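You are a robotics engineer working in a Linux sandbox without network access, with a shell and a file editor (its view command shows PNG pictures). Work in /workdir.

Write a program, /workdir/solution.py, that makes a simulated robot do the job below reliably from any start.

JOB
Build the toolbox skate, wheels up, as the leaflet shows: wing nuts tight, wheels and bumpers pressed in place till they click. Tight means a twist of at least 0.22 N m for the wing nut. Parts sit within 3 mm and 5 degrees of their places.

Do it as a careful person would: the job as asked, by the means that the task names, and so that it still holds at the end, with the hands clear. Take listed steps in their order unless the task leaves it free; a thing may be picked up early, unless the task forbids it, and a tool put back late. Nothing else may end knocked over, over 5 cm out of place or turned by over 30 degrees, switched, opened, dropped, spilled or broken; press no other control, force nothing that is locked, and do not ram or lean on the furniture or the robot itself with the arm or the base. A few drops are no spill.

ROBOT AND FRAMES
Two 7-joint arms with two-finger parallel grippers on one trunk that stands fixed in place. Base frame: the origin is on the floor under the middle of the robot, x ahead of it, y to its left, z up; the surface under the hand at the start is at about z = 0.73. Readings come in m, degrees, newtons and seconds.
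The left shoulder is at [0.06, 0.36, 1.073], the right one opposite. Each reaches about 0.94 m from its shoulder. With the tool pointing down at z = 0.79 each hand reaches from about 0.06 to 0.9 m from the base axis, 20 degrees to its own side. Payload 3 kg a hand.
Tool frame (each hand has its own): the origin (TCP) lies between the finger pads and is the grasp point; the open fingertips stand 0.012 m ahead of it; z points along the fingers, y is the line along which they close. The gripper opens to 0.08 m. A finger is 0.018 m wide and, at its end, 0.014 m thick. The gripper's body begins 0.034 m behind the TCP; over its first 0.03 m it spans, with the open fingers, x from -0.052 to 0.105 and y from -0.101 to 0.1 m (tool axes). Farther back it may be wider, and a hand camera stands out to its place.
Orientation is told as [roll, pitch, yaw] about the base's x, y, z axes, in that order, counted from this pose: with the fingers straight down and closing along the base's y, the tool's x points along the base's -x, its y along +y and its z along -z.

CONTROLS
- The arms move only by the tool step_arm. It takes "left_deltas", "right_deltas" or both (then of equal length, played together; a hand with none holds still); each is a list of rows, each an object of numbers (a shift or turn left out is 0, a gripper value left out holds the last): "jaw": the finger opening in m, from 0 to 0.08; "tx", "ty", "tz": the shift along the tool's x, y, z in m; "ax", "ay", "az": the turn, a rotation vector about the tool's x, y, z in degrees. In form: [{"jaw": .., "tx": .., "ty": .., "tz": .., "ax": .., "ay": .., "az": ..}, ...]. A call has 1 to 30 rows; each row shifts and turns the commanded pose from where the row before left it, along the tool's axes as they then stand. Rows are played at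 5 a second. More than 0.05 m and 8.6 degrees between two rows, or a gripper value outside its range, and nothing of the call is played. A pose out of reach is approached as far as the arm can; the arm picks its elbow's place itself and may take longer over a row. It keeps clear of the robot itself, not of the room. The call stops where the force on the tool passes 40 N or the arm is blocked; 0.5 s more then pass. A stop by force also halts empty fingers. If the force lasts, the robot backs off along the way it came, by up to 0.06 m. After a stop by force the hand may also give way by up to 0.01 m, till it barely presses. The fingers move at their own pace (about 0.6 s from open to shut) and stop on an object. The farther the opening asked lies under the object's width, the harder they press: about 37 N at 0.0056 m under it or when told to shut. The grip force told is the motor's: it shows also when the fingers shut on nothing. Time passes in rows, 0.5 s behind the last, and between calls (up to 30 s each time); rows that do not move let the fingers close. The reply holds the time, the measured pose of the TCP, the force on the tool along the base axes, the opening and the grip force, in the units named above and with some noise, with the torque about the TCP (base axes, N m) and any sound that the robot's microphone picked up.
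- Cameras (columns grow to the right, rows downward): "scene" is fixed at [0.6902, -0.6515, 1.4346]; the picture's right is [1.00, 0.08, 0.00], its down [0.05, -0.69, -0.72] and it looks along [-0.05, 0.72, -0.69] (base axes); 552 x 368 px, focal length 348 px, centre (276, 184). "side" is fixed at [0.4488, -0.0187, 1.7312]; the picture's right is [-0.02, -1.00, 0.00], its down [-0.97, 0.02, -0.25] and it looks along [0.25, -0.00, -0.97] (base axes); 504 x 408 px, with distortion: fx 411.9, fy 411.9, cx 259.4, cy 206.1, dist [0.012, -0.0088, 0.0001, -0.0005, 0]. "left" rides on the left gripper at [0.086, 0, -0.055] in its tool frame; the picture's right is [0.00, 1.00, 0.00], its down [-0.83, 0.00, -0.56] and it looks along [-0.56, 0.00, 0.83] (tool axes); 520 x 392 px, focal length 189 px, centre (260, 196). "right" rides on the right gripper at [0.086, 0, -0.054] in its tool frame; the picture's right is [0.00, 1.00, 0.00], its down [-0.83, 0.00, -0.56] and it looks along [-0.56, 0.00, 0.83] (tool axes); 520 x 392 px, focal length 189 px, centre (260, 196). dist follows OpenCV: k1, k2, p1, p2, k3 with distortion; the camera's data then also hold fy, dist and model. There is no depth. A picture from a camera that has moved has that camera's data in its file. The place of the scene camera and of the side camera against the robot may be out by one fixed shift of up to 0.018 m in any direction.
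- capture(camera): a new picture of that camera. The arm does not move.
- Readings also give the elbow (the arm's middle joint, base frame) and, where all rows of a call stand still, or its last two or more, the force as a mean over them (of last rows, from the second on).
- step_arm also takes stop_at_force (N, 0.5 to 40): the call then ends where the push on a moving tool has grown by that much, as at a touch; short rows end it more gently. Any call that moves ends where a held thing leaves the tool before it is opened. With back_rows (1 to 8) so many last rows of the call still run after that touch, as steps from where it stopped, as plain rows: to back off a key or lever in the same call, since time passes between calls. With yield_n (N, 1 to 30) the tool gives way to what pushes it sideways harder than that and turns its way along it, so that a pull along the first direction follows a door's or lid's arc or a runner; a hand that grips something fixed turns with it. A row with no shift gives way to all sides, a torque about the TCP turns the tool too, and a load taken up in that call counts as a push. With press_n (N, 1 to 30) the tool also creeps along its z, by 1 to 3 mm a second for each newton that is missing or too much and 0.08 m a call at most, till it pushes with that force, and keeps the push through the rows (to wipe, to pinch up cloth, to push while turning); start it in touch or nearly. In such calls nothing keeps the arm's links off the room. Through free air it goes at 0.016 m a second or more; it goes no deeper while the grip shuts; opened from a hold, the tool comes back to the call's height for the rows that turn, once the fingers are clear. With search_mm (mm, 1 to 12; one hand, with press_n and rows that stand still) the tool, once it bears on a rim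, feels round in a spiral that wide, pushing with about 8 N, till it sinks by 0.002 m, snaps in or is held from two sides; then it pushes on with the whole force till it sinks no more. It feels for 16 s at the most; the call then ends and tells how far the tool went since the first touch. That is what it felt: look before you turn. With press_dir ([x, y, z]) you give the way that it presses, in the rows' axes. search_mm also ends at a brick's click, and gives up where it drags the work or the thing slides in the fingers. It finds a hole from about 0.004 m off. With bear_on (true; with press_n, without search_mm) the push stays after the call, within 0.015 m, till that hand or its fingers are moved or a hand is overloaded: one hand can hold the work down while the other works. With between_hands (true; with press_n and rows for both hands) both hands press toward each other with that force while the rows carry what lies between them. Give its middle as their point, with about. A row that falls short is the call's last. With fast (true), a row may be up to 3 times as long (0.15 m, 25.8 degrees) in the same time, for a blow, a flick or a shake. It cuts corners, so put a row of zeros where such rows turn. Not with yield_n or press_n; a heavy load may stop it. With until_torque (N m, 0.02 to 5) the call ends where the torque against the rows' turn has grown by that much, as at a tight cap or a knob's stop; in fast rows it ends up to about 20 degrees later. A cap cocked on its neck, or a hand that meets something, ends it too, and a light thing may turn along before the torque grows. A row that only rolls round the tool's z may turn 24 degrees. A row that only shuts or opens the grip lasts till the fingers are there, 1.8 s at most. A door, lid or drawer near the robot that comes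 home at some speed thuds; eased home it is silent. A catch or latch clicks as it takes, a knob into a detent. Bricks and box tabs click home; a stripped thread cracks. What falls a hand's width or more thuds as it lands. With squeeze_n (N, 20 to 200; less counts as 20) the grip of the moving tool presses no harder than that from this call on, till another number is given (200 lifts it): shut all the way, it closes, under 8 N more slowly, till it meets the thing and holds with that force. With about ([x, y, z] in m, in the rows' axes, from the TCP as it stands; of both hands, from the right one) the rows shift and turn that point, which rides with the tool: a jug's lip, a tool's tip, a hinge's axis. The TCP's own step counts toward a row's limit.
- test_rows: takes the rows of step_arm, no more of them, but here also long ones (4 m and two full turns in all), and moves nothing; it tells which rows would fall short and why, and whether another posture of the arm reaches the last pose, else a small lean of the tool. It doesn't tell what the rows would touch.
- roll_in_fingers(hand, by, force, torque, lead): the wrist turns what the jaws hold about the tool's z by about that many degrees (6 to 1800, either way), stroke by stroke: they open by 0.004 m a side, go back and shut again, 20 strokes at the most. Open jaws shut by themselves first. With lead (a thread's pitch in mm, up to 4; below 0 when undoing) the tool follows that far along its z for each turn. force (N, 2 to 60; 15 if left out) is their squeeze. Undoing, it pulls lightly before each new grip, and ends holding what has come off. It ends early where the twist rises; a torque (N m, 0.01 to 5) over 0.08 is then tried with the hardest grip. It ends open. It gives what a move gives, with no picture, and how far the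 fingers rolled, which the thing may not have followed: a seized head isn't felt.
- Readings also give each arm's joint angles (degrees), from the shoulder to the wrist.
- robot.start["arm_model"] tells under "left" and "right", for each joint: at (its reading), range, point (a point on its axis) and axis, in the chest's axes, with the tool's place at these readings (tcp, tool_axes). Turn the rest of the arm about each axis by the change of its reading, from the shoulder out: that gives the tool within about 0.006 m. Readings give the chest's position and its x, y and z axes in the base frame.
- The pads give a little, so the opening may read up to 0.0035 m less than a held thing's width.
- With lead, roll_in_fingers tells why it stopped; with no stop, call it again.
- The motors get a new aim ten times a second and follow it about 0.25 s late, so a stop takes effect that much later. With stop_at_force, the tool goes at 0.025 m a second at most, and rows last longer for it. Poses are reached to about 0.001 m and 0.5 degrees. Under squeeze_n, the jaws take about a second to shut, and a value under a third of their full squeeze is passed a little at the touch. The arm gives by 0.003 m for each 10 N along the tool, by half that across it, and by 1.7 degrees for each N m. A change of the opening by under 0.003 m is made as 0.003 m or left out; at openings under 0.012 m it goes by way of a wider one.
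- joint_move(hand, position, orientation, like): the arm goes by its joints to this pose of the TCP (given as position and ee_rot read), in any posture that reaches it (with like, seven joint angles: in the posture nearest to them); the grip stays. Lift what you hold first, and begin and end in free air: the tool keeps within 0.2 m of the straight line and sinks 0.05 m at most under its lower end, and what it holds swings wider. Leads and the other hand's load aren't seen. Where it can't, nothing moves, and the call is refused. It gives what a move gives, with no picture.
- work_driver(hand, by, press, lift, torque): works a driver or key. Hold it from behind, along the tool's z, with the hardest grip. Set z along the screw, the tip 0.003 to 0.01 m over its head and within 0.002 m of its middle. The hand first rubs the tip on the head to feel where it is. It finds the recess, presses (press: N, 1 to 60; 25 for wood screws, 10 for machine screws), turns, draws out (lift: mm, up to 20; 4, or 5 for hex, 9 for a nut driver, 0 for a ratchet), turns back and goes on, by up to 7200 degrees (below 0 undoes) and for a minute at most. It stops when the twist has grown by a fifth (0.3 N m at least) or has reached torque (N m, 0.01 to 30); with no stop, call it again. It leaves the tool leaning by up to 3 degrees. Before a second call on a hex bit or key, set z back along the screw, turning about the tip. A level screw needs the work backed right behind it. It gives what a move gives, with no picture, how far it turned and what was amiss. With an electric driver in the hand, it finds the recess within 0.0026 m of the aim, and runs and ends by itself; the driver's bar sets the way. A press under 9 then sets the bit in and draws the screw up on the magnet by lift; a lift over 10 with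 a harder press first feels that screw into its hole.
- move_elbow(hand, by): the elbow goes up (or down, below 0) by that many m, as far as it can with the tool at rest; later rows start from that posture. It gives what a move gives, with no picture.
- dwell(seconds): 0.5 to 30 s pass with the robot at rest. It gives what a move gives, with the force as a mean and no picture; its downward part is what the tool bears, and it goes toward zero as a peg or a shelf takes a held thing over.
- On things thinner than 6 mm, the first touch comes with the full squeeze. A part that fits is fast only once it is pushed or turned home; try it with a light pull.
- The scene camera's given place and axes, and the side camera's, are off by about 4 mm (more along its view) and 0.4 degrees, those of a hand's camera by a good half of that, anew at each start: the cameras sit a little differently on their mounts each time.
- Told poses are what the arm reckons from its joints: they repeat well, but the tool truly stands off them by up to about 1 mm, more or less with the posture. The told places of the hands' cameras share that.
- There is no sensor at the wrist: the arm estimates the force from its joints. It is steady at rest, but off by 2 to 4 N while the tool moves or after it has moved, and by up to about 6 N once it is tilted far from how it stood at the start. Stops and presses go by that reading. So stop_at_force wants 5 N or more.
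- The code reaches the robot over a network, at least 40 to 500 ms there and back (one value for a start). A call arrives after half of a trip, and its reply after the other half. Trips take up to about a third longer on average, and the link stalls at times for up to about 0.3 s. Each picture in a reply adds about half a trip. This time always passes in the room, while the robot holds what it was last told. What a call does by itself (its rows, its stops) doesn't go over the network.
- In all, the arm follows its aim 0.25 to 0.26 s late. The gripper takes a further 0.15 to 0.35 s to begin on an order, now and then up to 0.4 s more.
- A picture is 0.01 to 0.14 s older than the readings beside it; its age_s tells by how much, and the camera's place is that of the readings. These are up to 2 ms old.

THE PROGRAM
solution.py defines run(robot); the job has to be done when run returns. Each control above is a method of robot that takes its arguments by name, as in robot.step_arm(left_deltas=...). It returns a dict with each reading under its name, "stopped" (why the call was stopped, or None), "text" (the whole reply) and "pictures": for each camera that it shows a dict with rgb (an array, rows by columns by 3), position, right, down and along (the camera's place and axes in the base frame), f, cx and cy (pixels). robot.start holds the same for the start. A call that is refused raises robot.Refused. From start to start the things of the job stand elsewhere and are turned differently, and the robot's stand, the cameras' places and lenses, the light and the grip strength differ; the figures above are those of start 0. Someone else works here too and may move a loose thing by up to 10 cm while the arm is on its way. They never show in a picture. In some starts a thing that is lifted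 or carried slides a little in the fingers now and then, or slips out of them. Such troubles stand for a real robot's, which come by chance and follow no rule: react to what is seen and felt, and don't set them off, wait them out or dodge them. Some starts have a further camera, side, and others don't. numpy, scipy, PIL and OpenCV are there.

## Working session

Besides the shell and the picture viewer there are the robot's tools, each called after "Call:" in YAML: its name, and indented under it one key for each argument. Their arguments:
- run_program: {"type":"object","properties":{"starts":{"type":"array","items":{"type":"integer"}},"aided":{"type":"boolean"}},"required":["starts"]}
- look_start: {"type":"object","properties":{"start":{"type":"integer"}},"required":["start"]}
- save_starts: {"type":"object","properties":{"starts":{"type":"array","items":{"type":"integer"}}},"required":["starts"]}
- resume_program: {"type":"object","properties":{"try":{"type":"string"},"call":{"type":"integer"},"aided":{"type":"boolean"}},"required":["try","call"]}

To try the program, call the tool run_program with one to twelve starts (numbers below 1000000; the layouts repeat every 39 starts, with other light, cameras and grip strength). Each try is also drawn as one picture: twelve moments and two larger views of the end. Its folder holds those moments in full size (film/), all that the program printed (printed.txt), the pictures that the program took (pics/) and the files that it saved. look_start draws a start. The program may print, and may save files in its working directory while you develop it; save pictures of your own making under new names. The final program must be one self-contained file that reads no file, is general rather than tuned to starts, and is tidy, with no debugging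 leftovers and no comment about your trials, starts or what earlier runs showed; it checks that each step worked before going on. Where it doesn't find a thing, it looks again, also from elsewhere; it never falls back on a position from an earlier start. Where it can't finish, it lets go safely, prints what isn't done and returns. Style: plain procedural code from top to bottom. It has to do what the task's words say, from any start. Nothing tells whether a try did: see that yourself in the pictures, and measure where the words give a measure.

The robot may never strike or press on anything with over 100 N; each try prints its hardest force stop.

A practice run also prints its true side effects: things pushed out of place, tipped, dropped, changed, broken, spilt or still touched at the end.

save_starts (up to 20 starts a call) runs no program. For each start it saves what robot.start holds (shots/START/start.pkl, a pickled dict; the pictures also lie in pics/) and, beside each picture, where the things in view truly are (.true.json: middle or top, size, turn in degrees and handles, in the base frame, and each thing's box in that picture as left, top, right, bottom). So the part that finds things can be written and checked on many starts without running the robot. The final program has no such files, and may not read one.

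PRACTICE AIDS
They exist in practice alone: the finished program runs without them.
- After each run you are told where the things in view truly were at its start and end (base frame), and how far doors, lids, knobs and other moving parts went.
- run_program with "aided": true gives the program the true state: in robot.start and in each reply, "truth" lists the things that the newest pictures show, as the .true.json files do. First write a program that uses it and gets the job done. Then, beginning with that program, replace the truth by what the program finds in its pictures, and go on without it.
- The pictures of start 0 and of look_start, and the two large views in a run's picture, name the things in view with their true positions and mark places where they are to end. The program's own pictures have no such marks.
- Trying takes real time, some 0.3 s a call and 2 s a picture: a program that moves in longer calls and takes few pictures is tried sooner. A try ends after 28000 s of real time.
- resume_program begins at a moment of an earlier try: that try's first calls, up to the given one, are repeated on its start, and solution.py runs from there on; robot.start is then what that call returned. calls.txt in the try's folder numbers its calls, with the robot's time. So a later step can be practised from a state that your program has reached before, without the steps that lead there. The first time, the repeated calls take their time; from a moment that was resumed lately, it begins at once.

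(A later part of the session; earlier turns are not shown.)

```bash
cd /workdir; cat src/c_find.py
```

```text
# ---------------------------------------------------------------- finding things

SURE = 0.46
CELL = 2.5 * MM
GRID = np.stack(np.meshgrid(np.arange(0.05, 1.2, CELL), np.arange(-1.0, 1.0, CELL), indexing="ij"), -1)
CORNERS = [(1, 1), (1, -1), (-1, 1), (-1, -1)]

# The places on the deck, far ones first.
FORK_PLACES = [frame((41 * MM * i, 113 * MM * j, 0), yaw=90 * j) for i, j in CORNERS]
PLACES = {
    "fork": FORK_PLACES,
    "wing nut": [place @ frame((-58 * MM, 0, 3.5 * MM)) for place in FORK_PLACES],
    "wheel": [place @ frame((0, 0, 34.6 * MM), roll=90) for place in FORK_PLACES],
    "bumper": [frame((63 * MM * i, 158 * MM * j, 7 * MM)) for i, j in CORNERS],
}

# How a loose part may rest: its pose, and the turns about the vertical that make it look different.
RESTS = {
    "fork": [(resting("fork"), range(0, 360, 8))],
    "wing nut": [(resting("wing nut"), range(0, 180, 12))],
    "wheel": [(resting("wheel"), [0]), (resting("wheel", height=6), [0]),
              (resting("wheel", pitch=13), range(0, 360, 45)), (resting("wheel", pitch=26), range(0, 360, 30)),
              (resting("wheel", pitch=90), range(0, 180, 12)), (resting("wheel", pitch=90, height=5), range(0, 180, 12))],
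    "bumper": [(resting("bumper"), [0])],
}

# The turns under which a part looks the same, and turns that cover all ways to lie.
SPINS = np.array([frame(yaw=yaw) for yaw in range(0, 360, 15)])
ROUND = np.vstack([SPINS, frame(roll=180) @ SPINS])
SYMMETRIES = {"fork": SPINS[:1], "wing nut": SPINS[::12], "wheel": ROUND, "bumper": ROUND}
TUMBLES = np.vstack([frame(pitch=np.degrees(np.arccos(z)), yaw=137.5 * i) @ SPINS
                     for i, z in enumerate(np.linspace(1, -1, 150))])

# The size of a part's patch of colour (mm), and the kinds that have such a colour too.
PATCH = {"fork": 16, "wing nut": 6, "wheel": 16, "bumper": 9}
ALIKE = {"fork": ("fork", "wheel"), "wing nut": ("wing nut", "bumper"), "wheel": ("wheel",),
         "bumper": ("wing nut", "bumper")}


def from_above(views, images, height):
    """The mean of the views' images on a level plane, near views counting most, and where any shows it."""
    points = np.dstack([GRID, np.full(GRID.shape[:2], height)]).astype(np.float32)
    total = weight = 0
    for view, image in zip(views, images):
        in_camera = apply(inv(camera(view)).astype(np.float32), points)
        pixels = to_pixels(view, in_camera)
        share = pixel_values(view["clear"], pixels) * (in_camera[..., 2] > 0.03) / (in_camera ** 2).sum(2)
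        total = total + share * pixel_values(image, pixels)
        weight = weight + share
    return (total / np.maximum(weight, 1e-6)).astype(np.float32), weight > 0


def in_frame(pose):
    """The grid's cells as x and y along a level thing's own axes."""
    ahead = unit(pose[:2, 1] @ [[0, -1], [1, 0]])
    offset = GRID - pose[:2, 3]
    return offset @ ahead, offset @ (-ahead[1], ahead[0])


def smooth(image, radius):
    return cv2.GaussianBlur(image, (0, 0), radius * MM / CELL)


def peaks(image, count, apart, floor):
    image, found = image.copy(), []
    while len(found) < count and image.max() > floor:
        found.append(GRID[np.unravel_index(image.argmax(), image.shape)])
        image[norm(GRID - found[-1], axis=2) < apart * MM] = floor
    return found


def best_supported(kind, poses, views, coloured=True):
    """The support and the pose, among these, that the views show best."""
    return max(((support(kind, pose, views, coloured), pose) for pose in poses), key=lambda item: item[0])


def best_fit(kind, poses, views, radius, step, spread, tries=3, coloured=True):
    """The support and the pose of the best fit that starts from the best matches of these poses."""
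    fits = [fit(kind, pose, views, spread) for pose in match(kind, poses, views, radius, step)[:tries]]
    return best_supported(kind, fits, views, coloured)


def find_deck(views):
    """The deck is a dark oblong of its size with a brighter border all round."""
    light, seen = from_above(views, [view["light"] - np.median(view["light"]) for view in views], DECK_TOP)
    dark = cv2.blur(light, (110, 40))
    sides = [np.roll(cv2.blur(light, (90, 8)), k * 42, 0) for k in (1, -1)]
    sides += [np.roll(cv2.blur(light, (8, 40)), k * 80, 1) for k in (1, -1)]
    contrast = (np.mean(sides, axis=0) + np.min(sides, axis=0) - 2 * dark) * seen
    best = (0, None)
    for x, y in peaks(contrast, 3, 120, 0.2):
        poses = [frame((x, y, DECK_TOP), yaw=yaw) for yaw in range(-30, 31, 3)]
        best = max(best, best_fit("deck", poses, views, 40, 4, (10, 10, 0, 0, 0, 3), 1, False), key=lambda item: item[0])
    return best[1] if best[0] > 0.3 else None


def learn_table_colour(views):
    """Notes the table's colour round the deck, and the deck's brightness, in this hand's camera."""
    x, y = in_frame(state["deck"])
    on_deck = (abs(x) < 0.07) & (abs(y) < 0.16)
    around = (abs(y) < 0.33) & (x < 0.1) & (x > -0.25) & ((abs(x) > 0.09) | (abs(y) > 0.185))
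    colour = []
    for name, where in (("warm", around), ("red", around), ("light", on_deck)):
        image, seen = from_above(views, [view[name] for view in views], TABLE)
        colour.append(np.median(image[where & seen]))
    state["table colour"][views[0]["hand"]] = colour


def map_table(views):
    """Notes which cells show bare table, and how far the table goes."""
    bare, _ = from_above(views, [view["colour"]["table"] for view in views], TABLE)
    bare = (bare > 0.4) & (abs(GRID - state["deck"][:2, 3] + (0.05, 0)) < (0.42, 0.75)).all(2)
    _, labels, sizes, _ = cv2.connectedComponentsWithStats(cv2.erode(bare.astype(np.uint8), disc(3)))
    cells = np.argwhere(labels == 1 + sizes[1:, cv2.CC_STAT_AREA].argmax())[:, ::-1].astype(np.int32)
    state["table"] = cv2.fillConvexPoly(np.zeros(bare.shape, np.uint8), cv2.convexHull(cells), 1) > 0
    state["bare"] = bare


def map_clutter():
    """Whatever lies on the table besides the things of the job."""
    state["clutter"] = np.zeros(GRID.shape[:2], bool)
    known = (make_room(things_about())["heights"] > TABLE + 1 * MM).astype(np.uint8)
    other = state["table"] & ~state["bare"] & (cv2.dilate(known, disc(12)) == 0)
    state["clutter"] = cv2.dilate(cv2.morphologyEx(other.astype(np.uint8), cv2.MORPH_OPEN, disc(1)), disc(2)) > 0


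def calibrate(views):
    """Corrects the mount of a hand's camera by making its views of the deck agree."""
    for reaches in ((8, 6, 5, 4), (4, 3, 2, 2, 1.5)):
        state["deck"] = fit("deck", state["deck"], views, (10, 10, 0.05, 0, 0, 2, 3, 3, 3, 0.4, 0.4, 0.4), reaches)
    state["calibrated"].add(views[0]["hand"])
    for view in views:
        mask_hand(view)


def find_tray(views):
    wood, _ = from_above(views, [view["colour"]["tray"] for view in views], TABLE + 8 * MM)
    wood[norm(GRID - state["deck"][:2, 3], axis=2) > 0.35] = 0
    best = (0, None)
    for x, y in peaks(cv2.blur(wood, (104, 26)), 1, 100, 0.2):
        poses = [frame((x, y, TABLE), yaw=yaw) for yaw in range(-30, 31, 2)]
        best = best_fit("tray", poses, views, 36, 3, (10, 10, 0, 0, 0, 3), 2, False)
    return best[1] if best[0] > 0.2 else None


def find_leaflet(views):
    """The leaflet leans back behind the deck, about square to it."""
    behind = state["deck"] @ frame((0.25, 0, -2 * MM))
    poses = [behind @ frame((x, y, 0), pitch=-60, yaw=yaw)
             for x in (-0.03, 0.03) for y in (-0.06, 0, 0.06) for yaw in np.arange(-6, 6.1, 1.5)]
    near = sorted(views, key=lambda view: -edge_support(view, "leaflet", behind @ frame(pitch=-60))[1])[:4]
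    score, pose = best_fit("leaflet", poses, near, 30, 3, (10, 10, 0, 0, 1, 2), 6, False)
    return pose if score > 0.2 else None


def behind_leaflet(view, point):
    if state["leaflet"] is None:
        return False
    eye, point = apply(inv(state["leaflet"]), np.array([camera(view)[:3, 3], point]))
    x, y, _ = eye + (point - eye) * eye[2] / (eye[2] - point[2] + 1e-9)
    return eye[2] * point[2] < 0 and -0.01 < x < 0.31 and abs(y) < 0.22


def nearest_views(views, point, count):
    """The views that show a point largest."""
    showing = [view for view in views if pixel_values(view["clear"], project(view, point))
               and apply(inv(camera(view)), point)[2] > 0.03 and not behind_leaflet(view, point)]
    return sorted(showing, key=lambda view: norm(camera(view)[:3, 3] - point))[:count]


def mounted_parts():
    return [(kind, state["deck"] @ PLACES[kind][i]) for kind in KINDS for i in state["mounted"][kind]]


def known_parts(without=None):
    return mounted_parts() + [(part["kind"], part["pose"]) for part in state["loose"] if part is not without]


def missing(kind):
    """How many parts of a kind are not accounted for."""
    held = state["held"] is not None and state["held"]["kind"] == kind
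    return 4 - held - sum(other == kind for other, _ in known_parts())


def unexplained(kind, views):
    """The views without the known parts that could be taken for this kind."""
    alike = [(other, pose) for other, pose in known_parts() if other in ALIKE[kind]]
    return [hiding(view, alike) for view in views]


def colour_spots(kind, views, count, around=None):
    """Points on the table where the views show a patch of the kind's colour and size, the clearest first."""
    height = middle_of(kind, RESTS[kind][0][0])[2] if kind != "fork" else TABLE + 8 * MM
    evidence = from_above(views, [view["colour"][kind] for view in views], height)[0] * state["table"]
    evidence = smooth(evidence, PATCH[kind]) - 0.8 * smooth(evidence, 2.2 * PATCH[kind])
    evidence[~state["table"] | (norm(GRID - state["deck"][:2, 3], axis=2) > 0.66)] = 0
    if state["leaflet"] is not None:
        x, y = in_frame(state["leaflet"])
        evidence[(x > 0) & (abs(y) < 0.21)] = 0
    if around is not None:
        evidence[norm(GRID - around[:2], axis=2) > 0.22] = 0
    return [np.r_[spot, height] for spot in peaks(evidence, count, 2.6 * PATCH[kind], 0.04)]


def over_deck(point, margin=0.02):
    return (abs(apply(inv(state["deck"]), point)[:2]) < np.add((0.075, 0.17), margin)).all()


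def fit_resting(kind, views, spot):
    """The support and the pose of a part that rests in a usual way near a spot."""
    near = nearest_views(views, spot, 3)
    if not near:
        return 0.0, None
    floor = (spot[0], spot[1], (DECK_TOP - TABLE) * over_deck(spot, 0))
    poses = [frame(floor, yaw=yaw) @ pose for pose, yaws in RESTS[kind] for yaw in yaws]
    radius, step, tries = {"fork": (27, 3, 3), "wing nut": (6, 1.5, 3), "wheel": (20, 2, 5), "bumper": (6, 2, 1)}[kind]
    spread = (6, 6, 3, 8, 8, 8) if kind == "wheel" else (6, 6, 0.3, 0.3, 0.3, 10)
    return best_fit(kind, poses, near, radius, step, spread, tries)


def colour_volume(kind, views, spot):
    """A cube of cells over a spot, with the share of the views that show the kind's colour at each."""
    ticks = np.arange(-48, 48) * 2 * MM
    cells = np.stack(np.meshgrid(spot[0] + ticks, spot[1] + ticks, TABLE + 0.04 + ticks, indexing="ij"), -1)
    volume = 0
    for view in views:
        colour = cv2.GaussianBlur(view["colour"][kind].astype(np.float32), (0, 0), 1.2)
        volume = volume + pixel_values(np.where(view["clear"], colour, 0.4), project(view, cells)) / len(views)
    return cells, (volume * (cells[..., 2] > TABLE - 2 * MM)).astype(np.float32)


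def fit_tumbled(kind, views, spot):
    """The support and the pose of a part that may lie in any way near a spot, from near views of several sides."""
    cells, volume = colour_volume(kind, views, spot)
    points = SHAPES[kind]["samples"][:, :3]
    points = points[norm(points[:, :2], axis=1) > 17 * MM] if kind == "wheel" else points
    points = points[np.linspace(0, len(points) - 1, 70).astype(int)]
    pivot, size = points.mean(0), np.ptp(points, axis=0).max()
    near = norm(cells[..., :2] - spot[:2], axis=3) < 0.4 * size + 0.012
    weights = np.maximum(volume * near - 0.75 * volume[near].max(), 0) + 1e-12
    centre = np.array([np.average(index, weights=weights) for index in np.indices(volume.shape)])
    ticks = np.arange(-8, 9, 2) if kind == "fork" else np.arange(-3, 4)
    shifts = np.rint(box(ticks, ticks, ticks[1:-1]) + centre).astype(int)
    strides = np.array(volume.strides) // volume.itemsize
    turns = TUMBLES[::24] if kind in ("wheel", "bumper") else TUMBLES
    found = []
    for turn in turns:
        offsets = np.rint(apply(turn, points - pivot) / (2 * MM)).astype(int)
        scores = volume.take(offsets @ strides + (shifts @ strides)[:, None], mode="clip").mean(1)
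        at = cells[0, 0, 0] + shifts[scores.argmax()] * 2 * MM
        found.append((scores.max(), shifted(turn @ frame(-pivot), at)))
    starts = []
    for _, pose in sorted(found, key=lambda item: -item[0])[:400]:
        if len(starts) < 14 and all(angle(pose @ SYMMETRIES[kind], other).min() > 22 for other in starts):
            starts.append(pose)
    fits = [fit(kind, pose, views, (5, 5, 5, 12, 12, 12), (8, 6, 4, 3, 2, 2, 1.5)) for pose in starts]
    return best_supported(kind, fits, views)


def failures_at(part):
    """The hands and grips that have failed on a part where it now lies."""
    middle = middle_of(part["kind"], part["pose"])
    return [way for kind, at, way in state["failures"] if kind == part["kind"] and norm(at - middle) < 0.025]


def add_part(kind, score, pose):
    """Notes a loose part, unless there is a known one in its place or nothing there has ever let itself be taken."""
    part = dict(kind=kind, pose=pose, score=score)
    apart = [norm(middle_of(kind, pose) - middle_of(other, at)) - (0.025 if other == kind == "fork" else 0.014)
             for other, at in known_parts() if other in ALIKE[kind]]
    if missing(kind) > 0 and min(apart, default=1) > 0 and len(failures_at(part)) < 8:
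        state["loose"].append(part)
        state["clutter"] &= norm(GRID - middle_of(kind, pose)[:2], axis=2) > 0.03 + 2 * PATCH[kind] * MM


def list_parts(kind, views):
    """Notes the loose parts of a kind that the views show resting in a usual way."""
    views = unexplained(kind, views)
    found = [fit_resting(kind, views, spot) for spot in colour_spots(kind, views, 30 if kind == "wing nut" else 16)]
    for score, pose in sorted(found, key=lambda item: -item[0]):
        if score > 0.35:
            add_part(kind, score, pose)
```

```bash
cd /workdir; cat src/g_handle.py
```

```text
# ---------------------------------------------------------------- taking and setting down

def note(*words):
    pass


def shown(axes, p, expected):
    return np.r_[axes[:3, :3].T @ (p - expected)[:3, 3] / MM, Rotation.from_matrix((inv(axes) @ p @ inv(expected) @ axes)[:3, :3]).as_rotvec(degrees=True)]


def nearby(point, without=None, within=0.25):
    """The parts near a point, which may hide what lies behind them."""
    return [(kind, pose) for kind, pose in known_parts(without) if norm(middle_of(kind, pose) - point) < within]


def in_front(view, kind, pose, without=None):
    """A copy of the view without what stands between the camera and this part."""
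    eye, middle = camera(view)[:3, 3], middle_of(kind, pose)
    foot = apply(pose, SHAPES[kind]["corners"])[:, 2].min()
    solids = [corners for other, at in nearby(middle, without) if norm(middle_of(other, at) - middle) > 5 * MM
              for corners in solids_at(other, at)
              if corners[:, 2].max() > foot + 2 * MM and norm(corners.mean(0) - eye) < norm(middle - eye)]
    return dict(view, clear=view["clear"] & ~silhouette(view, solids, 2))


def refind(part, view):
    """Fits a loose part afresh in a near view. Tells whether it is still about where it was."""
    kind, pose = part["kind"], part["pose"]
    view = in_front(view, kind, pose, part)
    level = kind != "wheel" and tilt_of(squared(kind, pose)) < 2
    pivot = frame(middle_of(kind, pose))
    turned = [pivot @ frame(yaw=yaw) @ inv(pivot) @ pose for yaw in range(-12, 13, 4)]
    score, pose = best_fit(kind, turned, [view], 8, 1, (4, 4, 0.3, 0.3, 0.3, 6) if level else (4, 4, 0.7, 4, 4, 5), 2)
    note("refind", kind, score, (middle_of(kind, pose) - middle_of(kind, part["pose"])) / MM, angle(pose, part["pose"]))
    if score > SURE:
        part.update(pose=pose, score=score)
    return score > SURE


def forget(part):
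    """Strikes a part off the list; it is then looked for where it last was."""
    state["loose"] = [other for other in state["loose"] if other is not part]
    state["lost"] = (part["kind"], middle_of(part["kind"], part["pose"]))


def take(plan):
    """Hovers over the part, looks at it once more, and grips it."""
    hand, part, (_, pose, opening) = plan["hand"], plan["part"], plan["take"]
    kind, choice = part["kind"], state["grips"][part["kind"]][plan["grip"]]
    room = make_room(things_about(part))
    least = min(clearance(hand, pose[None], hand_boxes(opening), room)[0] - 2.5 * MM, -0.5 * MM)
    travel(hand, backed(pose, 0.05), max(opening, 0.028))
    if not refind(part, look(hand)):
        forget(part)
        raise Failed(f"the {kind} is not where it was seen")
    poses = squared(kind, part["pose"]) @ SYMMETRIES[kind] @ choice["pose"]
    poses = poses[(angle(poses, pose) < 25) & (abs(poses[:, 2, 1]) < choice["slant"] + 0.03)]
    poses = poses[np.argsort(angle(poses, pose) + 30 * abs(poses[:, 2, 1]))]
    poses = poses[(clearance(hand, poses, hand_boxes(opening), room) > least) & (posture(hand, poses)[0] < FULL_STRETCH + 1 * MM)]
    if not len(poses):
        raise Failed(f"the grip does not suit the {kind} as it lies")
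    pose = poses[0]
    if opening < 0.028:
        set_jaws(hand, opening)
    settle(hand, backed(pose, 0.05), 2.5 * MM)
    rows = rows_along(straight(tool(hand), backed(pose, 0.045), 0.005) + straight(backed(pose, 0.045), pose, 0.005)[1:])
    forget(part)
    if play(hand, rows, stop_at_force=10) and distance(tool(hand), pose) > 2 * MM:
        note("met", (tool(hand) - pose)[:3, 3] / MM, state["reply"][hand + "_force"])
        move(hand, backed(pose, 0.05), 0.02)
        raise Failed(f"the fingers met something over the {kind}")
    settle(hand, pose, 1.3 * MM)
    if choice["dips"]:  # One wing's tip lies on the table, so the fingertips go right down to it.
        move(hand, raised(pose, -4 * MM), 0.5 * MM, stop_at_force=5)
    if set_jaws(hand, 0):
        set_jaws(hand, 0)
    note("grip", kind, opening_of(hand) / MM, state["reply"][hand + "_finger_force"], (tool(hand) - pose)[:3, 3] / MM)
    width = opening_of(hand) if choice["rough"] else choice["width"]
    if not holding(hand, width):
        let_go(hand, opening)
        raise Failed(f"the jaws missed the {kind}")
    state["lost"] = None
    state["held"] = dict(hand=hand, kind=kind, width=width, opening=opening, number=plan["grip"], grip=choice["held"],
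                         rough=choice["rough"], tries=0, misses=0, hooked=0)


def held_pose():
    return tool(state["held"]["hand"]) @ inv(state["held"]["grip"])


def check_hold():
    held = state["held"]
    if not holding(held["hand"], held["width"]):
        raise Failed(f"the {held['kind']} has left the fingers")


def measure_grip(view):
    """Measures how the held part sits in the fingers, since it may have slid or tipped. Tells whether it made it out."""
    check_hold()
    held = state["held"]
    kind, at = held["kind"], view["tool"]
    ahead = unit(np.cross(at[:3, 1], (0, 0, 1)))
    axes = np.eye(4)
    axes[:3, :3] = np.c_[ahead, at[:3, 1], np.cross(ahead, at[:3, 1])]
    squeeze = np.clip(1 - (view["opening"] + 1.5 * MM) / held["width"], 0, 0.2) if kind == "bumper" else 0
    squash = np.diag([1 + 0.25 * squeeze, 1 - squeeze, 1, 1])
    in_tool = inv(held["grip"]) @ squash
    view = in_front(view, kind, at @ in_tool)
    spin = 8 if kind == "wing nut" else 0.3
    depth = kind != "bumper"  # The size of squashed rubber in the picture says little of its distance.
    reaches = (5, 4, 3, 2, 1.5)
    spun = [in_tool @ frame(yaw=yaw) for yaw in (range(-36, 37, 12) if kind == "wing nut" else [0])]
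    kept = [fit(kind, at @ start, [view], (2, 1, 0.5 * depth, 0.3, 0.7, spin), reaches, axes) for start in spun]
    score, pose = best_supported(kind, kept, [view], False)
    tipped = [at @ frame(pitch=pitch) @ start for start in spun for pitch in range(-42, 43, 6) if kind == "fork" or abs(pitch) < 25]
    starts = match(kind, tipped, [view], 12, 1, np.array([ahead * depth, axes[:3, 2]]))[:3]
    slid = [fit(kind, start, [view], (3 * depth, 1, 3, 0.3, 6, spin), reaches, axes) for start in [pose] + starts]
    slid_score, slid_pose = best_supported(kind, slid, [view], False)
    note("in hand", kind, score, shown(axes, pose, at @ in_tool), slid_score, shown(axes, slid_pose, at @ in_tool))
    if slid_score > score + 0.06:
        score, pose = slid_score, slid_pose
    if score > 0.45:
        held["grip"] = squash @ inv(pose) @ at
    return score > 0.45


def aligned(kind, target, near):
    """The tool pose, nearest to a planned one, that brings the held part to the target."""
    turns = [frame(yaw=yaw) for yaw in np.arange(0, 360, 0.5)]
    if kind == "fork" or (kind == "wing nut" and tilt_of(target) > 5):
        turns = SYMMETRIES[kind]
    elif kind != "wing nut":
        turns += [frame(roll=180) @ turn for turn in turns]
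    poses = target @ np.array(turns) @ state["held"]["grip"]
    return poses[angle(poses, near).argmin()]


def hangs_on(held):
    """Whether the part is still seen against one of the open fingers."""
    view = look(held["hand"])
    aside = (view["opening"] - held["width"]) / 2
    poses = [view["tool"] @ frame((0, k * aside, 0)) @ inv(held["grip"]) for k in (1, -1)]
    score = best_fit(held["kind"], poses, [view], 4, 1, (2, 2, 2, 3, 3, 3), 2, False)[0]
    note("hangs", score)
    return score > 0.6


def pry_loose(hand, attempt):
    """Frees a pad that has caught on a fork: presses the fork on the table and turns the hand till it slips off."""
    axis, turns = (("az", (20, -40, 20)), ("ay", (-24, 24)), ("az", (-20, 40, -20)))[attempt % 3]
    set_jaws(hand, opening_of(hand) + 12 * MM)
    level = tool(hand)[2, 3]
    for degrees in turns:
        rows = [{axis: float(np.sign(degrees) * 4)}] * (abs(degrees) // 4)
        if play(hand, rows, press_n=18, press_dir=(-tool(hand)[2, :3]).tolist()) or tool(hand)[2, 3] < level - 4 * MM:
            return


def let_go(hand, opening):
    """Opens the jaws and draws the hand back. A fork that comes along on a finger is gripped again."""
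    held, state["held"] = state["held"], None
    if held and held["hooked"]:
        pry_loose(hand, held["hooked"] - 1)
    rows = rows_along(straight(tool(hand), backed(tool(hand), 0.045), 0.015))
    play(hand, [{"jaw": float(min(opening, 0.08))}] + rows + [{}])
    if held and held["kind"] == "fork" and hangs_on(held):
        set_jaws(hand, 0)
        state["held"] = dict(held, hooked=held["hooked"] + 1, tries=0)
        raise Failed("the fork stayed on a finger")


def lower(hand, goal, beyond, force, step=1 * MM):
    """Goes down toward a pose, and a little beyond, till it bears. Tells how far over the pose it then is."""
    move(hand, raised(goal, -beyond), step, stop_at_force=force)
    if state["held"]:
        check_hold()
    return tool(hand)[2, 3] - goal[2, 3]


def resists_pull(hand, by):
    """Pulls upward with about 2 N for each mm. Tells whether the held part stays down, and eases off if so."""
    low = tool(hand)
    stopped = move(hand, raised(low, by), 2 * MM)
    check_hold()
    note("pulled", (tool(hand) - low)[2, 3] / MM, state["reply"][hand + "_force"])
    stays = tool(hand)[2, 3] - low[2, 3] < 1.5 * MM
    if stays and not stopped:
        move(hand, raised(tool(hand), -by), 4 * MM)
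    return stays


def set_down(plan):
    """Lowers the held part onto the table and lets go. If it lies other than planned, it is looked for."""
    hand, held, (_, planned, opening) = plan["hand"], state["held"], plan["put"]
    kind, room = held["kind"], make_room(things_about())
    travel(hand, over_things(planned[None], hand_boxes(opening, held), room, 0.016)[0])
    if not held["rough"]:
        measure_grip(look(hand))
    goal = aligned(kind, plan["release"], planned)
    able = (not held["rough"] and np.isfinite(strain(hand, goal[None])[0])
            and clearance(hand, goal[None], hand_boxes(opening), room)[0] > -2 * MM)
    goal = goal if able else planned
    settle(hand, over_things(goal[None], hand_boxes(opening, held), room, 0.009)[0], 2 * MM)
    over = lower(hand, goal, 5 * MM, 5, 1 * MM)
    note("set down", kind, able, over / MM)
    let_go(hand, max(opening, opening_of(hand) + 7 * MM))
    state["moves"] += 1
    state["failures"] = [failure for failure in state["failures"] if norm(failure[1] - middle_of(kind, plan["rest"])) > 0.04]
    if able and abs(over) < 6 * MM and not held["hooked"]:
        state["loose"].append(dict(kind=kind, pose=plan["rest"], score=1))
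    else:
        state["lost"] = (kind, middle_of(kind, plan["rest"]))


# ---------------------------------------------------------------- mounting

THREAD_PITCH = 1.25 * MM
WING_ROOM = 42 * MM
TIGHT = 0.62  # N m as read: the twist asked for, and the most that the reading is off by
ENTRY = {"fork": 13.5 * MM, "wing nut": 10 * MM, "wheel": 12.5 * MM, "bumper": 12.3 * MM}
TOP = {"wheel": 25 * MM, "bumper": 7 * MM}  # over the middle of the parts that click


def deck_seen(view):
    """The deck as it lies against this hand here; the arm's own small errors change with its posture."""
    things = nearby(view["tool"][:3, 3], within=0.4)
    if state["held"]:
        things.append((state["held"]["kind"], view["tool"] @ inv(state["held"]["grip"])))
    view = hiding(view, things)
    deck = fit("deck", state["deck"], [view], (2, 2, 0.4, 0.05, 0.05, 0.2))
    score = edge_support(view, "deck", deck)[0]
    if score < 0.6:  # It may have been pushed.
        turned = [state["deck"] @ frame(yaw=yaw) for yaw in range(-8, 9, 2)]
        pushed = best_fit("deck", turned, [view], 20, 2, (4, 4, 0.4, 0.05, 0.05, 2), 3, False)[1]
        note("deck pushed?", score, edge_support(view, "deck", pushed)[0], (inv(state["deck"]) @ pushed)[:3, 3] / MM, angle(pushed, state["deck"]))
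        if edge_support(view, "deck", pushed)[0] > max(score + 0.15, 0.5):
            state["deck"] = pushed
            return pushed
    note("deck", edge_support(view, "deck", deck), (inv(state["deck"]) @ deck)[:3, 3] / MM)
    return deck if score > 0.35 else state["deck"]


def aim(plan):
    """Hovers over the place and sights part and deck. Gives the tool's pose with the part seated."""
    hand, kind = plan["hand"], state["held"]["kind"]
    hover = 0.04 if kind == "wheel" else ENTRY[kind] + 0.012
    goal = aligned(kind, state["deck"] @ PLACES[kind][plan["place"]], plan["put"][1])
    if distance(tool(hand), goal) > hover + 0.01 or angle(tool(hand), goal) > 10:
        travel(hand, raised(goal, hover))
    for _ in range(3):
        settle(hand, raised(goal, hover), 2.5 * MM)
        view = look(hand)
        if not measure_grip(view) and state["held"]["misses"]:
            raise Failed(f"the {kind} is not made out in the fingers")
        before, goal = goal, aligned(kind, deck_seen(view) @ PLACES[kind][plan["place"]], plan["put"][1])
        askew = kind == "wing nut" and (tilt_of(goal) < 172 or norm(inv(state["held"]["grip"])[:2, 3]) > 5 * MM)
        gap = clearance(hand, goal[None], hand_boxes(state["held"]["width"]), make_room(things_about()))[0]
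        if askew or gap < -2.5 * MM or angle(goal, plan["put"][1]) > 35:
            raise Failed(f"the {kind} has slid too far in the fingers")
        if distance(before, goal) < 4 * MM and angle(before, goal) < 4:
            break
    settle(hand, raised(goal, hover if kind == "wheel" else ENTRY[kind] + 4 * MM), 0.6 * MM)
    return goal


def feel_in(hand, goal, force=10):
    """Feels round for the hole from where the part bears. Gives the goal as that has shifted it."""
    play(hand, [{}], press_n=force, search_mm=3, press_dir=(-tool(hand)[2, :3]).tolist())
    note("search", (tool(hand) - goal)[:3, 3] / MM, state["reply"]["stopped"], state["heard"])
    check_hold()
    return shifted(goal, (tool(hand) - goal)[:3, 3] * (1, 1, 0))


def seat_fork(hand, goal):
    over = lower(hand, goal, 4 * MM, 9, 2 * MM)
    note("fork over", over / MM)
    for _ in range(2):
        if over > 2.5 * MM:
            goal = feel_in(hand, goal)
            over = tool(hand)[2, 3] - goal[2, 3]
    return over < 2.5 * MM


def clicked():
    return "snap" in state["heard"] or "click" in state["heard"]


def push_home(hand, kind, place):
    """Pushes a part that rests on its catch down with the shut fingertips, till it clicks."""
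    part = deck_seen(look(hand)) @ PLACES[kind][place]
    goal = tool(hand)
    tip = np.array([-9 * np.clip(goal[2, 0] / 0.1, -1, 1), 0, 12]) * MM
    goal[:3, 3] = part[:3, 3] + (0, 0, TOP[kind]) - goal[:3, :3] @ tip
    set_jaws(hand, 0)
    settle(hand, raised(goal, ENTRY[kind] + 3 * MM), 1 * MM)
    for force in (8, 26, 33, 38):
        if not clicked():
            over = lower(hand, goal, 16 * MM, force, 1 * MM)
            note("push", force, over / MM, state["heard"], state["reply"][hand + "_force"], state["reply"]["stopped"])
    move(hand, raised(goal, 0.035), 0.015)
    set_jaws(hand, 0.05)


def press_in(hand, goal):
    if not clicked():
        over = lower(hand, goal, 12 * MM, 22, 1.5 * MM)
        note("press", over / MM, state["heard"], state["reply"][hand + "_force"])
    return clicked() or tool(hand)[2, 3] - goal[2, 3] < 8 * MM


def seat_wheel(hand, goal):
    for force, step in ((8, 3 * MM), (12, 1.5 * MM)):
        over = lower(hand, goal, 0, force, step)
        note("wheel over", over / MM)
        if over < 8 * MM:
            return press_in(hand, goal)
    return False


def seat_bumper(hand, goal):
    over = lower(hand, goal, 0, 13, 1.5 * MM)
    note("bumper over", over / MM, opening_of(hand) / MM)
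    if over > 6 * MM and not clicked():
        goal = feel_in(hand, goal, 13)
    return (clicked() or tool(hand)[2, 3] - goal[2, 3] < 6 * MM) and press_in(hand, goal)


def turned_about(pose, centre, degrees):
    """The pose turned clockwise, as seen from above, about a vertical line."""
    return frame(centre, yaw=-degrees) @ frame(-centre) @ pose


def turn_rows(degrees, pace):
    count = int(np.ceil(abs(degrees) / pace))
    return [{"az": float(degrees / count)}] * count


def tighten(hand, stud):
    """Runs a started nut down in half turns, in the middle of the wrist's range, till it resists the twist."""
    seat = state["deck"] @ PLACES["wing nut"][0]
    height = np.clip(held_pose()[2, 3] - seat[2, 3], 0, 8 * MM)
    spin = state["reply"][hand + "_joint angles"][6] - np.mean(state["spin range"][hand])
    last = yaw_of(tool(hand)) - 90 - spin * state["spin sense"][hand]
    level = (seat @ GRIPS["wing nut"][0]["pose"])[2, 3] + height
    play(hand, [{"jaw": WING_ROOM}, {"tz": -3 * MM}, {}])
    settle(hand, frame(np.r_[stud[:2], level], yaw=yaw_of(tool(hand)) + 180) @ DOWN, 0.6 * MM)
    for _ in range(24):
        left = (yaw_of(tool(hand)) - last + 90) % 360 - 90
        rows = [{"jaw": WING_ROOM}]
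        if left < 60:
            sink = float(np.clip(height, 0, THREAD_PITCH / 2))
            rows += turn_rows(-180, 22.5) + [{"tz": sink}]
            left, height = left + 180, height - sink
        play(hand, rows + [{"jaw": 0}])
        if not 10 * MM < opening_of(hand) < 38 * MM:
            break
        stopped = play(hand, turn_rows(left, 22.5 if height > 2.5 * MM else 8), until_torque=0.5)
        note("stroke", left, height / MM, state["reply"][hand + "_torque"][2], opening_of(hand) / MM, state["reply"][hand + "_force"], bool(stopped))
        for _ in range(6 if stopped else 0):
            if state["reply"][hand + "_torque"][2] < TIGHT:
                play(hand, turn_rows(8, 4) + [{}] * 2)
                note("tight", state["reply"][hand + "_torque"][2])
        if state["reply"][hand + "_torque"][2] >= TIGHT:
            return
    let_go(hand, WING_ROOM)
    state["lost"] = ("wing nut", stud)
    raise Failed("the wing nut did not get tight")


def seat_nut(hand, goal):
    """Sets the nut on its stud and gives it half a turn; if a light pull then finds it caught, tightens it."""
    over = lower(hand, goal, -5 * MM, 6)
    note("nut over", over / MM)
    if over > 9.8 * MM and state["held"]["misses"]:
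        feel_in(hand, goal, 8)
    start, stud = tool(hand), held_pose()[:3, 3]
    stopped = play(hand, rows_along([turned_about(start, stud, degrees) for degrees in np.linspace(0, 180, 24)]), press_n=6)
    low = tool(hand)
    note("nut turned", stopped, (low[2, 3] - goal[2, 3]) / MM, state["reply"][hand + "_force"])
    if not resists_pull(hand, 8 * MM):
        play(hand, [{"tz": -0.015}] + turn_rows(-max(angle(start, low), 1), 22.5))
        return False
    tighten(hand, (start + low)[:3, 3] / 2 if angle(start, low) > 170 else stud)
    return True


def shows_seated(view, kind, place):
    target = deck_seen(view) @ PLACES[kind][place]
    poses = target @ SPINS[:12 if kind == "wing nut" else 1]
    score, pose = best_fit(kind, poses, [in_front(view, kind, target)], 9, 1, (4, 4, 0, 0, 0, 8), 2, False)
    note("seat", kind, score, (pose - target)[:3, 3] / MM)
    return score > 0.45 and distance(pose, target) < 3 * MM


def mount(plan):
    """Brings the held part to its place, seats it, lets go and checks it in a picture."""
    hand, kind, place = plan["hand"], state["held"]["kind"], plan["place"]
    seat = {"fork": seat_fork, "wing nut": seat_nut, "wheel": seat_wheel, "bumper": seat_bumper}[kind]
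    for _ in range(3):
        goal = aim(plan)
        state["heard"] = ""
        if seat(hand, goal):
            break
        state["held"]["misses"] += 1
        move(hand, raised(goal, 0.03), 0.01)
    else:
        raise Failed(f"the {kind} did not go in")
    let_go(hand, plan["put"][2])
    point = middle_of(kind, state["deck"] @ PLACES[kind][place])
    state["lost"] = (kind, point)
    if kind in TOP and not clicked():
        push_home(hand, kind, place)
        if not clicked():
            raise Failed(f"the {kind} did not click")
    state["mounted"][kind].append(place)
    if not (shows_seated(look(hand), kind, place) or any(shows_seated(view, kind, place) for view in views_of(point, 0.1, 2))):
        state["mounted"][kind].remove(place)
        raise Failed(f"the {kind} does not sit in its place")
    state.update(lost=None, moves=0)


def stays_fast(hand):
    """A part taken from about its place may be fast there already; if so, it is finished there and left."""
    held = state["held"]
    kind, pose = held["kind"], held_pose()
    for place in set(range(4)) - set(state["mounted"][kind]):
        off = (pose - state["deck"] @ PLACES[kind][place])[:3, 3]
        if norm(off[:2]) < 4 * MM and off[2] < ENTRY[kind] and resists_pull(hand, (8 if kind == "wing nut" else 4) * MM):
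            if kind == "wing nut":
                tighten(hand, pose[:3, 3])
            let_go(hand, max(held["opening"], WING_ROOM))
            if kind in TOP:
                state["heard"] = ""
                push_home(hand, kind, place)
            state["mounted"][kind].append(place)
            return True
    return False
```

```bash
cd /workdir; cat src/e_move.py
```

```text
# ---------------------------------------------------------------- moving

def tool(hand):
    return frame(state["reply"][hand + "_position"], *state["reply"][hand + "_ee_rot"]) @ DOWN


def opening_of(hand):
    return state["reply"][hand + "_gripper_width"]


def holding(hand, width):
    """Whether the jaws press on a thing of about this width; rubber is squashed a good deal."""
    return (max(0.68 * width - 2 * MM, 1 * MM) < opening_of(hand) < width + 6.5 * MM
            and state["reply"][hand + "_finger_force"] > 1.5)


def command(name, **arguments):
    """Gives the robot an order that moves it; tells why that was stopped, if it was."""
    try:
        state["reply"] = getattr(state["robot"], name)(**arguments)
    except state["robot"].Refused as refusal:
        raise Failed(f"refused: {refusal}") from None
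    state["heard"] += str(state["reply"].get("heard") or "")
    return state["reply"]["stopped"]


def play(hand, rows, **options):
    for first in range(0, len(rows), 30):
        stopped = command("step_arm", **{hand + "_deltas": rows[first:first + 30]}, **options)
        if stopped:
            return stopped
    return None


def rows_along(poses):
    rows = []
    for here, there in zip(poses, poses[1:]):
        step = inv(here) @ there
        values = np.r_[step[:3, 3], Rotation.from_matrix(step[:3, :3]).as_rotvec(degrees=True)]
        rows.append(dict(zip(("tx", "ty", "tz", "ax", "ay", "az"), map(float, values))))
    return rows


def straight(start, goal, step=0.04):
    """Poses from start to goal, both included."""
    turn = Rotation.from_matrix(start[:3, :3].T @ goal[:3, :3]).as_rotvec()
    n = int(np.ceil(max(distance(start, goal) / step, angle(start, goal) / 8, 1)))
    return [shifted(start @ twist(np.r_[0, 0, 0, turn * i / n]), (goal - start)[:3, 3] * i / n) for i in range(n + 1)]


def move(hand, goal, step=0.04, **options):
    return play(hand, rows_along(straight(tool(hand), goal, step)), **options)


def settle(hand, goal, within):
    """Brings the tool to a near pose in free air. Small corrections are made short, as the joints stick and slip."""
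    for _ in range(3):
        off = (goal - tool(hand))[:3, 3]
        if norm(off * (1, 1, 0.5)) < within and angle(tool(hand), goal) < 0.8:
            return
        if move(hand, shifted(goal, -unit(off) * 0.3 * norm(off) * (norm(off) < 2 * MM)), 0.02):
            raise Failed("the arm was stopped")
    if distance(tool(hand), goal) > 3 * MM or angle(tool(hand), goal) > 2:
        raise Failed("the arm fell short")


def set_jaws(hand, opening):
    return play(hand, [{"jaw": float(np.clip(opening, 0, 0.08))}])


def leaning(z):
    """The smallest turn that takes straight down into the direction z."""
    axis = np.cross((0, 0, -1), z)
    return twist(np.r_[0, 0, 0, unit(axis) * np.arctan2(norm(axis), -z[2])])


def crossing(start, goal, via, extra_turn, step):
    """Poses of a way between two poses over a via point; lean, spin and height change evenly."""
    spins = [inv(leaning(pose[:3, 2])) @ pose @ inv(DOWN) for pose in (start, goal)]
    first, last = (yaw_of(spin) for spin in spins)
    turn = (last - first + 180) % 360 - 180
    turn -= extra_turn * np.sign(turn)
    corners = np.array([start[:2, 3], via, goal[:2, 3]])
    marks = np.cumsum(np.r_[0, norm(np.diff(corners, axis=0), axis=1) + 1e-9])
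    lean = np.degrees(np.arccos(np.clip(start[:3, 2] @ goal[:3, 2], -1, 1)))
    n = int(np.ceil(max(marks[-1] / step, abs(goal - start)[2, 3] / 0.025, np.hypot(turn, 1.1 * lean) / 7.5, 1)))
    poses = []
    for s in np.linspace(0, 1, n + 1):
        between = start + s * (goal - start)
        x, y = (np.interp(s * marks[-1], marks, values) for values in corners.T)
        poses.append(shifted(leaning(unit(between[:3, 2])) @ frame(yaw=first + s * turn) @ DOWN, (x, y, between[2, 3])))
    return np.array(poses)


def via_points(hand, start, goal, room, laden):
    """Points to pass over, the best first. A laden hand keeps to the bare table, where a fall does no harm."""
    a, b = start[:2, 3], goal[:2, 3]
    inward = unit(state["shoulder"][hand][:2] - (a + b) / 2)
    points = (a + b) / 2 + np.outer((0, 0.06, -0.07, 0.14), inward)
    if not laden:
        return points
    ticks = np.arange(-0.28, 0.281, 0.04)
    grid = (a + b) / 2 + box(ticks, ticks, [0])[:, :2]
    harm = 1 + smooth(np.clip(room["heights"] - TABLE, 0, 0.03) / (3 * MM) + np.float32(20) * ~state["table"], 14)
    costs = 0
    for end in (a, b):
        cells = cell_of(end + (grid - end) * np.linspace(0.02, 0.98, 25)[:, None, None])
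        costs = costs + harm[cells[..., 0], cells[..., 1]].mean(0) * norm(grid - end, axis=1)
    return np.vstack([grid[np.argsort(costs)[:12:2]], points])


def over_things(poses, boxes, tops, gap):
    """The poses, raised where the hand needs it to pass over things, with gentle slopes."""
    points = np.vstack([box(*(np.linspace(a, b, 2 + int((b - a) / 0.016)) for a, b in sides)) for sides in boxes])
    needed = np.array([pose[2, 3] + gap - height_over(tops, apply(pose, points)).min() for pose in poses])
    apart = abs(np.arange(len(poses)) - np.arange(len(poses))[:, None])
    heights = np.maximum(needed - 0.02 * np.maximum(apart - 1, 0), poses[:, 2, 3] - 0.025 * apart).max(1)
    return shifted(poses, np.outer(heights - poses[:, 2, 3], (0, 0, 1)))


def plan_way(hand, start, goal, boxes, room, laden):
    """A free way from pose to pose: up, across and down. Parts are carried low and slowly."""
    spin_low, spin_high = state["spin range"][hand]
    tops = dict(heights=cv2.dilate(room["heights"], disc(4)))
    vias = via_points(hand, start, goal, room, laden)
    for gap, climb in ([(0.011, 0.07), (0.011, 1)] if laden else [(0.016, 1)]) + [(0.04, 1), (0.08, 1), (0.13, 1)]:
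        for via in vias:
            for extra_turn in (0, 360):
                poses = crossing(start, goal, via, extra_turn, 0.02 if laden else 0.04)
                if laden:
                    poses[1:-1, 2, 3] = min(start[2, 3], goal[2, 3])
                poses = over_things(poses, boxes, tops, gap)
                stretch, roll, bend, spin, _ = posture(hand, poses)
                limit = max(FULL_STRETCH, stretch[0], stretch[-1]) + 1 * MM
                if (abs(np.diff(spin)).max() > 60 or stretch.max() > limit or stretch.min() < 0.235
                        or spin[1:].min() < spin_low or spin[1:].max() > spin_high
                        or bend[1:].min() < 10 or abs(roll[1:]).max() > 130
                        or poses[:, 2, 3].max() > max(start[2, 3], goal[2, 3]) + climb):
                    continue
                if all(clearance(hand, pose[None], boxes, room)[0] > 4 * MM for pose in poses):
                    return straight(start, poses[0], 0.02), list(poses), straight(poses[-1], goal, 0.02)
    raise Failed("no free way")


def parked(hand):
    return distance(tool(hand), state["rest"][hand]) < 0.05


def travel(hand, goal, opening=None):
    """Takes the hand, and what it holds, to a pose in free air. The other hand makes room first."""
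    if goal is not state["rest"][hand]:
        park(HANDS[hand == "left"])
    held = state["held"] if state["held"] and state["held"]["hand"] == hand else None
    boxes = hand_boxes(max(opening_of(hand), opening or 0), held)
    for _ in range(3):
        rows = []
        for leg in plan_way(hand, tool(hand), goal, boxes, make_room(things_about()), held is not None):
            if distance(leg[0], leg[-1]) > 0.1 * MM or len(leg) > 2 or angle(leg[0], leg[-1]) > 0.1:
                rows += rows_along(leg) + [{}]
        if opening is not None:
            rows += [{} for _ in range(5 - len(rows))]
            rows[min(2, len(rows) - 5)]["jaw"] = float(opening)
        stopped = play(hand, rows)
        if not (stopped and "left the tool" in stopped and held and holding(hand, held["width"])):
            break
        note("still held", opening_of(hand) / MM)
    if stopped:
        raise Failed(stopped)
    if goal is not state["rest"][hand] and abs(elbow_swing(hand)) > 25:
        note("elbow", elbow_swing(hand), state["reply"][hand + "_joint angles"])
        command("move_elbow", hand=hand, by=0.3)
        note("elbow", elbow_swing(hand), state["reply"][hand + "_joint angles"], (tool(hand) - goal)[:3, 3] / MM)
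    if distance(tool(hand), goal) > 0.03 or angle(tool(hand), goal) > 8:
        raise Failed("the arm fell short")


def elbow_swing(hand):
    """How far the elbow has swung aside from its highest place (degrees)."""
    shoulder = state["shoulder"][hand]
    line = unit(posture(hand, tool(hand)[None])[4][0, 1] - shoulder)
    across, elbow = unit(np.cross((0, 0, 1), line)), state["reply"][hand + "_elbow"] - shoulder
    return np.degrees(np.arctan2(elbow @ across, elbow @ np.cross(line, across)))


def wound_up(hand, limit):
    """Whether the shoulder's joints have turned against each other, as they do over many moves."""
    return abs(state["reply"][hand + "_joint angles"][2]) > limit


def park(hand):
    """Takes an empty hand out of the way and unwinds its arm there."""
    rest = state["rest"][hand]
    if not parked(hand):
        try:
            travel(hand, rest)
        except Failed:
            move(hand, raised(tool(hand), max(TABLE + 0.16 - tool(hand)[2, 3], 0)))
    if wound_up(hand, 25) or not parked(hand):
        note("unwind", state["reply"][hand + "_joint angles"])
        command("joint_move", hand=hand, position=rest[:3, 3].tolist(), orientation=[0, 0, float(yaw_of(rest @ DOWN))],
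                like=[-40, 0, 0, 140, 0, 46, -30])
        note("unwound", state["reply"][hand + "_joint angles"])
    if not parked(hand):
        raise Failed(f"the {hand} arm is in the way")


def look(hand):
    picture = state["robot"].capture(camera=hand)["pictures"][hand]
    view = make_view(picture, hand, opening_of(hand))
    if hand in state["table colour"]:
        add_colours(view)
    return view


# ---------------------------------------------------------------- looking round

def lookouts(hand, again=0):
    """Tool poses that show the deck and this hand's side of the table from four sides; others each time."""
    side = 1 if hand == "left" else -1
    spots = [(-0.07, 0.20, 0.23, 18, 0), (0.12, 0.2, 0.19, -14, -10), (-0.03, 0.16, 0.17, 0, -85),
             (-0.12, 0.08, 0.20, 0, -185)]
    centre = np.r_[state["deck"][:2, 3], TABLE] + apply(frame(yaw=137 * again), np.array([0.04 * min(again, 3), 0, 0]))
    poses = []
    for x, y, z, pitch, yaw in spots:
        pose = frame(centre + (x, side * y, z), pitch=pitch, yaw=side * (yaw + 25 * (again % 3))) @ DOWN
        inward = unit((state["shoulder"][hand] - pose[:3, 3]) * (1, 1, 0))
        steps = np.array([shifted(pose, inward * 0.02 * i) for i in range(10)])
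        poses.append(steps[np.argmin(strain(hand, steps) + np.arange(10) * 0.01)])
    return poses


def look_from(hand, poses):
    views = []
    for pose in poses:
        try:
            travel(hand, pose, 0.08)
        except Failed:
            continue
        views.append(look(hand))
    return views


def views_of(point, height, count):
    """Pictures of a point on the table from several sides, by the hand that is best placed for it."""
    hand = min(HANDS, key=lambda hand: norm(state["shoulder"][hand] - point) + 0.12 * parked(hand))
    inward = unit((state["shoulder"][hand] - point) * (1, 1, 0))
    room, boxes = make_room(things_about()), hand_boxes(0.08)
    sights = []
    for yaw in range(0, 360, 20):
        poses = np.array([frame(np.r_[point[:2], TABLE + height + rise] + pull * inward) @ leaning((0, 0, -1) - lean * inward)
                          @ frame(yaw=yaw) @ DOWN
                          for pull, lean in ((0, 0), (0.03, 0), (0.04, 0.25), (0.08, 0.25), (0.13, 0.4)) for rise in (0, 0.04)])
        seen = (inv(poses @ state["mount"][hand]) @ np.r_[point, 1])[:, :3]
        poses = poses[(abs(seen[:, 0]) < 0.9 * seen[:, 2]) & (abs(seen[:, 1] / seen[:, 2] - 0.25) < 0.55) & (strain(hand, poses) < 4)]
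        sights += list(poses[clearance(hand, poses, boxes, room) > 0.02][:1]) if len(poses) else []
    if not sights:
        return []
    eyes = unit((np.array(sights) @ state["mount"][hand])[:, :3, 3] - point)
    chosen = max(combinations(range(len(sights)), min(count, len(sights))),
                 key=lambda some: min(0.6, *(norm(eyes[i] - eyes[j]) for i, j in combinations(some, 2)), 1)
                 - sum(angle(sights[i], tool(hand)) for i in some) / 5000)
    poses = np.array(sights)[list(chosen)]
    spins = posture(hand, poses)[3]
    return look_from(hand, poses[np.argsort(spins * np.sign(spins.mean() - state["reply"][hand + "_joint angles"][6]))])


def search(kind, around=None):
    """Looks for the missing parts of a kind: round a point, or else all over the table."""
    if around is not None:
        views = views_of(around, 0.15, 2)
    else:
        views = [view for hand in sorted(HANDS, key=parked)
                 for view in look_from(hand, lookouts(hand, state["searches"][kind]))]
        if views and support("deck", state["deck"], views, False) < 0.3:
            turned = [state["deck"] @ frame(yaw=yaw) for yaw in range(-30, 31, 3)]
            score, deck = best_fit("deck", turned, views, 110, 4, (10, 10, 0, 0, 0, 3), 2, False)
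            state["deck"] = deck if score > 0.35 else state["deck"]
    views = unexplained(kind, views)
    spots = colour_spots(kind, views, 12, around) if views else []
    found = [(*fit_resting(kind, views, spot), spot) for spot in spots]
    for score, pose, spot in sorted(found, key=lambda item: -item[0])[:3 if around is not None else 8]:
        if missing(kind) <= 0:
            break
        note("spot", kind, spot, score)
        if score < 0.68 or over_deck(spot):
            near = unexplained(kind, views_of(spot, 0.085, 3))
            if len(near) < 2:
                continue
            resting_score, resting_pose = fit_resting(kind, near, spot)
            score, pose = fit_tumbled(kind, near, spot)
            note("tumbled", resting_score, score, middle_of(kind, pose) * 1000, tilt_of(pose))
            if resting_score > score - 0.04:
                score, pose = resting_score, resting_pose
        if score > SURE:
            add_part(kind, score, pose)


def begin(robot):
    start, model = robot.start, robot.start["arm_model"]
    state.clear()
    state.update({
        "robot": robot, "reply": start, "heard": "", "held": None, "lost": None, "loose": [], "calibrated": set(),
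        "moves": 0, "deck": None, "tray": None, "leaflet": None, "table colour": {}, "failures": [], "searches": dict.fromkeys(KINDS, 0),
        "grips": {kind: list(GRIPS[kind]) for kind in KINDS},
        "clutter": np.zeros(GRID.shape[:2], bool), "table": np.ones(GRID.shape[:2], bool),
        "mounted": {kind: [] for kind in KINDS}, "mount error": {hand: np.eye(4) for hand in HANDS},
        "shoulder": {hand: np.add(model[hand]["point"][0], start["chest position"]) for hand in HANDS},
        "spin range": {hand: model[hand]["range"][6] for hand in HANDS},
        "spin sense": {hand: np.sign(model[hand]["axis"][6][2]) for hand in HANDS},
        "rest": {hand: frame((0.42, side * 0.66, 0.98), yaw=side * 10) @ DOWN for hand, side in zip(HANDS, (1, -1))},
    })
    state["mount"] = {hand: inv(tool(hand)) @ told_camera(start["pictures"][hand]) for hand in HANDS}
    return [make_view(start["pictures"][hand], hand, opening_of(hand)) for hand in HANDS]


def survey(first_views):
    """Finds the deck, corrects both cameras on it, and finds everything else. Tells whether there is a deck."""
    state["deck"] = find_deck(first_views)
    for hand in HANDS:
        if state["deck"] is None:
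            side = 1 if hand == "left" else -1
            first_views += look_from(hand, [frame((0.5, side * y, 1.02), pitch=10) @ DOWN for y in (0.3, 0.05)])
            state["deck"] = find_deck(first_views)
    if state["deck"] is None:
        return False
    views = []
    for hand in HANDS[::-1]:
        own = [view for view in first_views if view["hand"] == hand] + look_from(hand, lookouts(hand))
        calibrate(own)
        learn_table_colour(own)
        views += own
    for view in views:
        add_colours(view)
    map_table(views)
    state["tray"] = find_tray(views)
    state["leaflet"] = find_leaflet(views)
    for kind in ("fork", "wheel", "bumper", "wing nut"):
        list_parts(kind, views)
    map_clutter()
    return True
```

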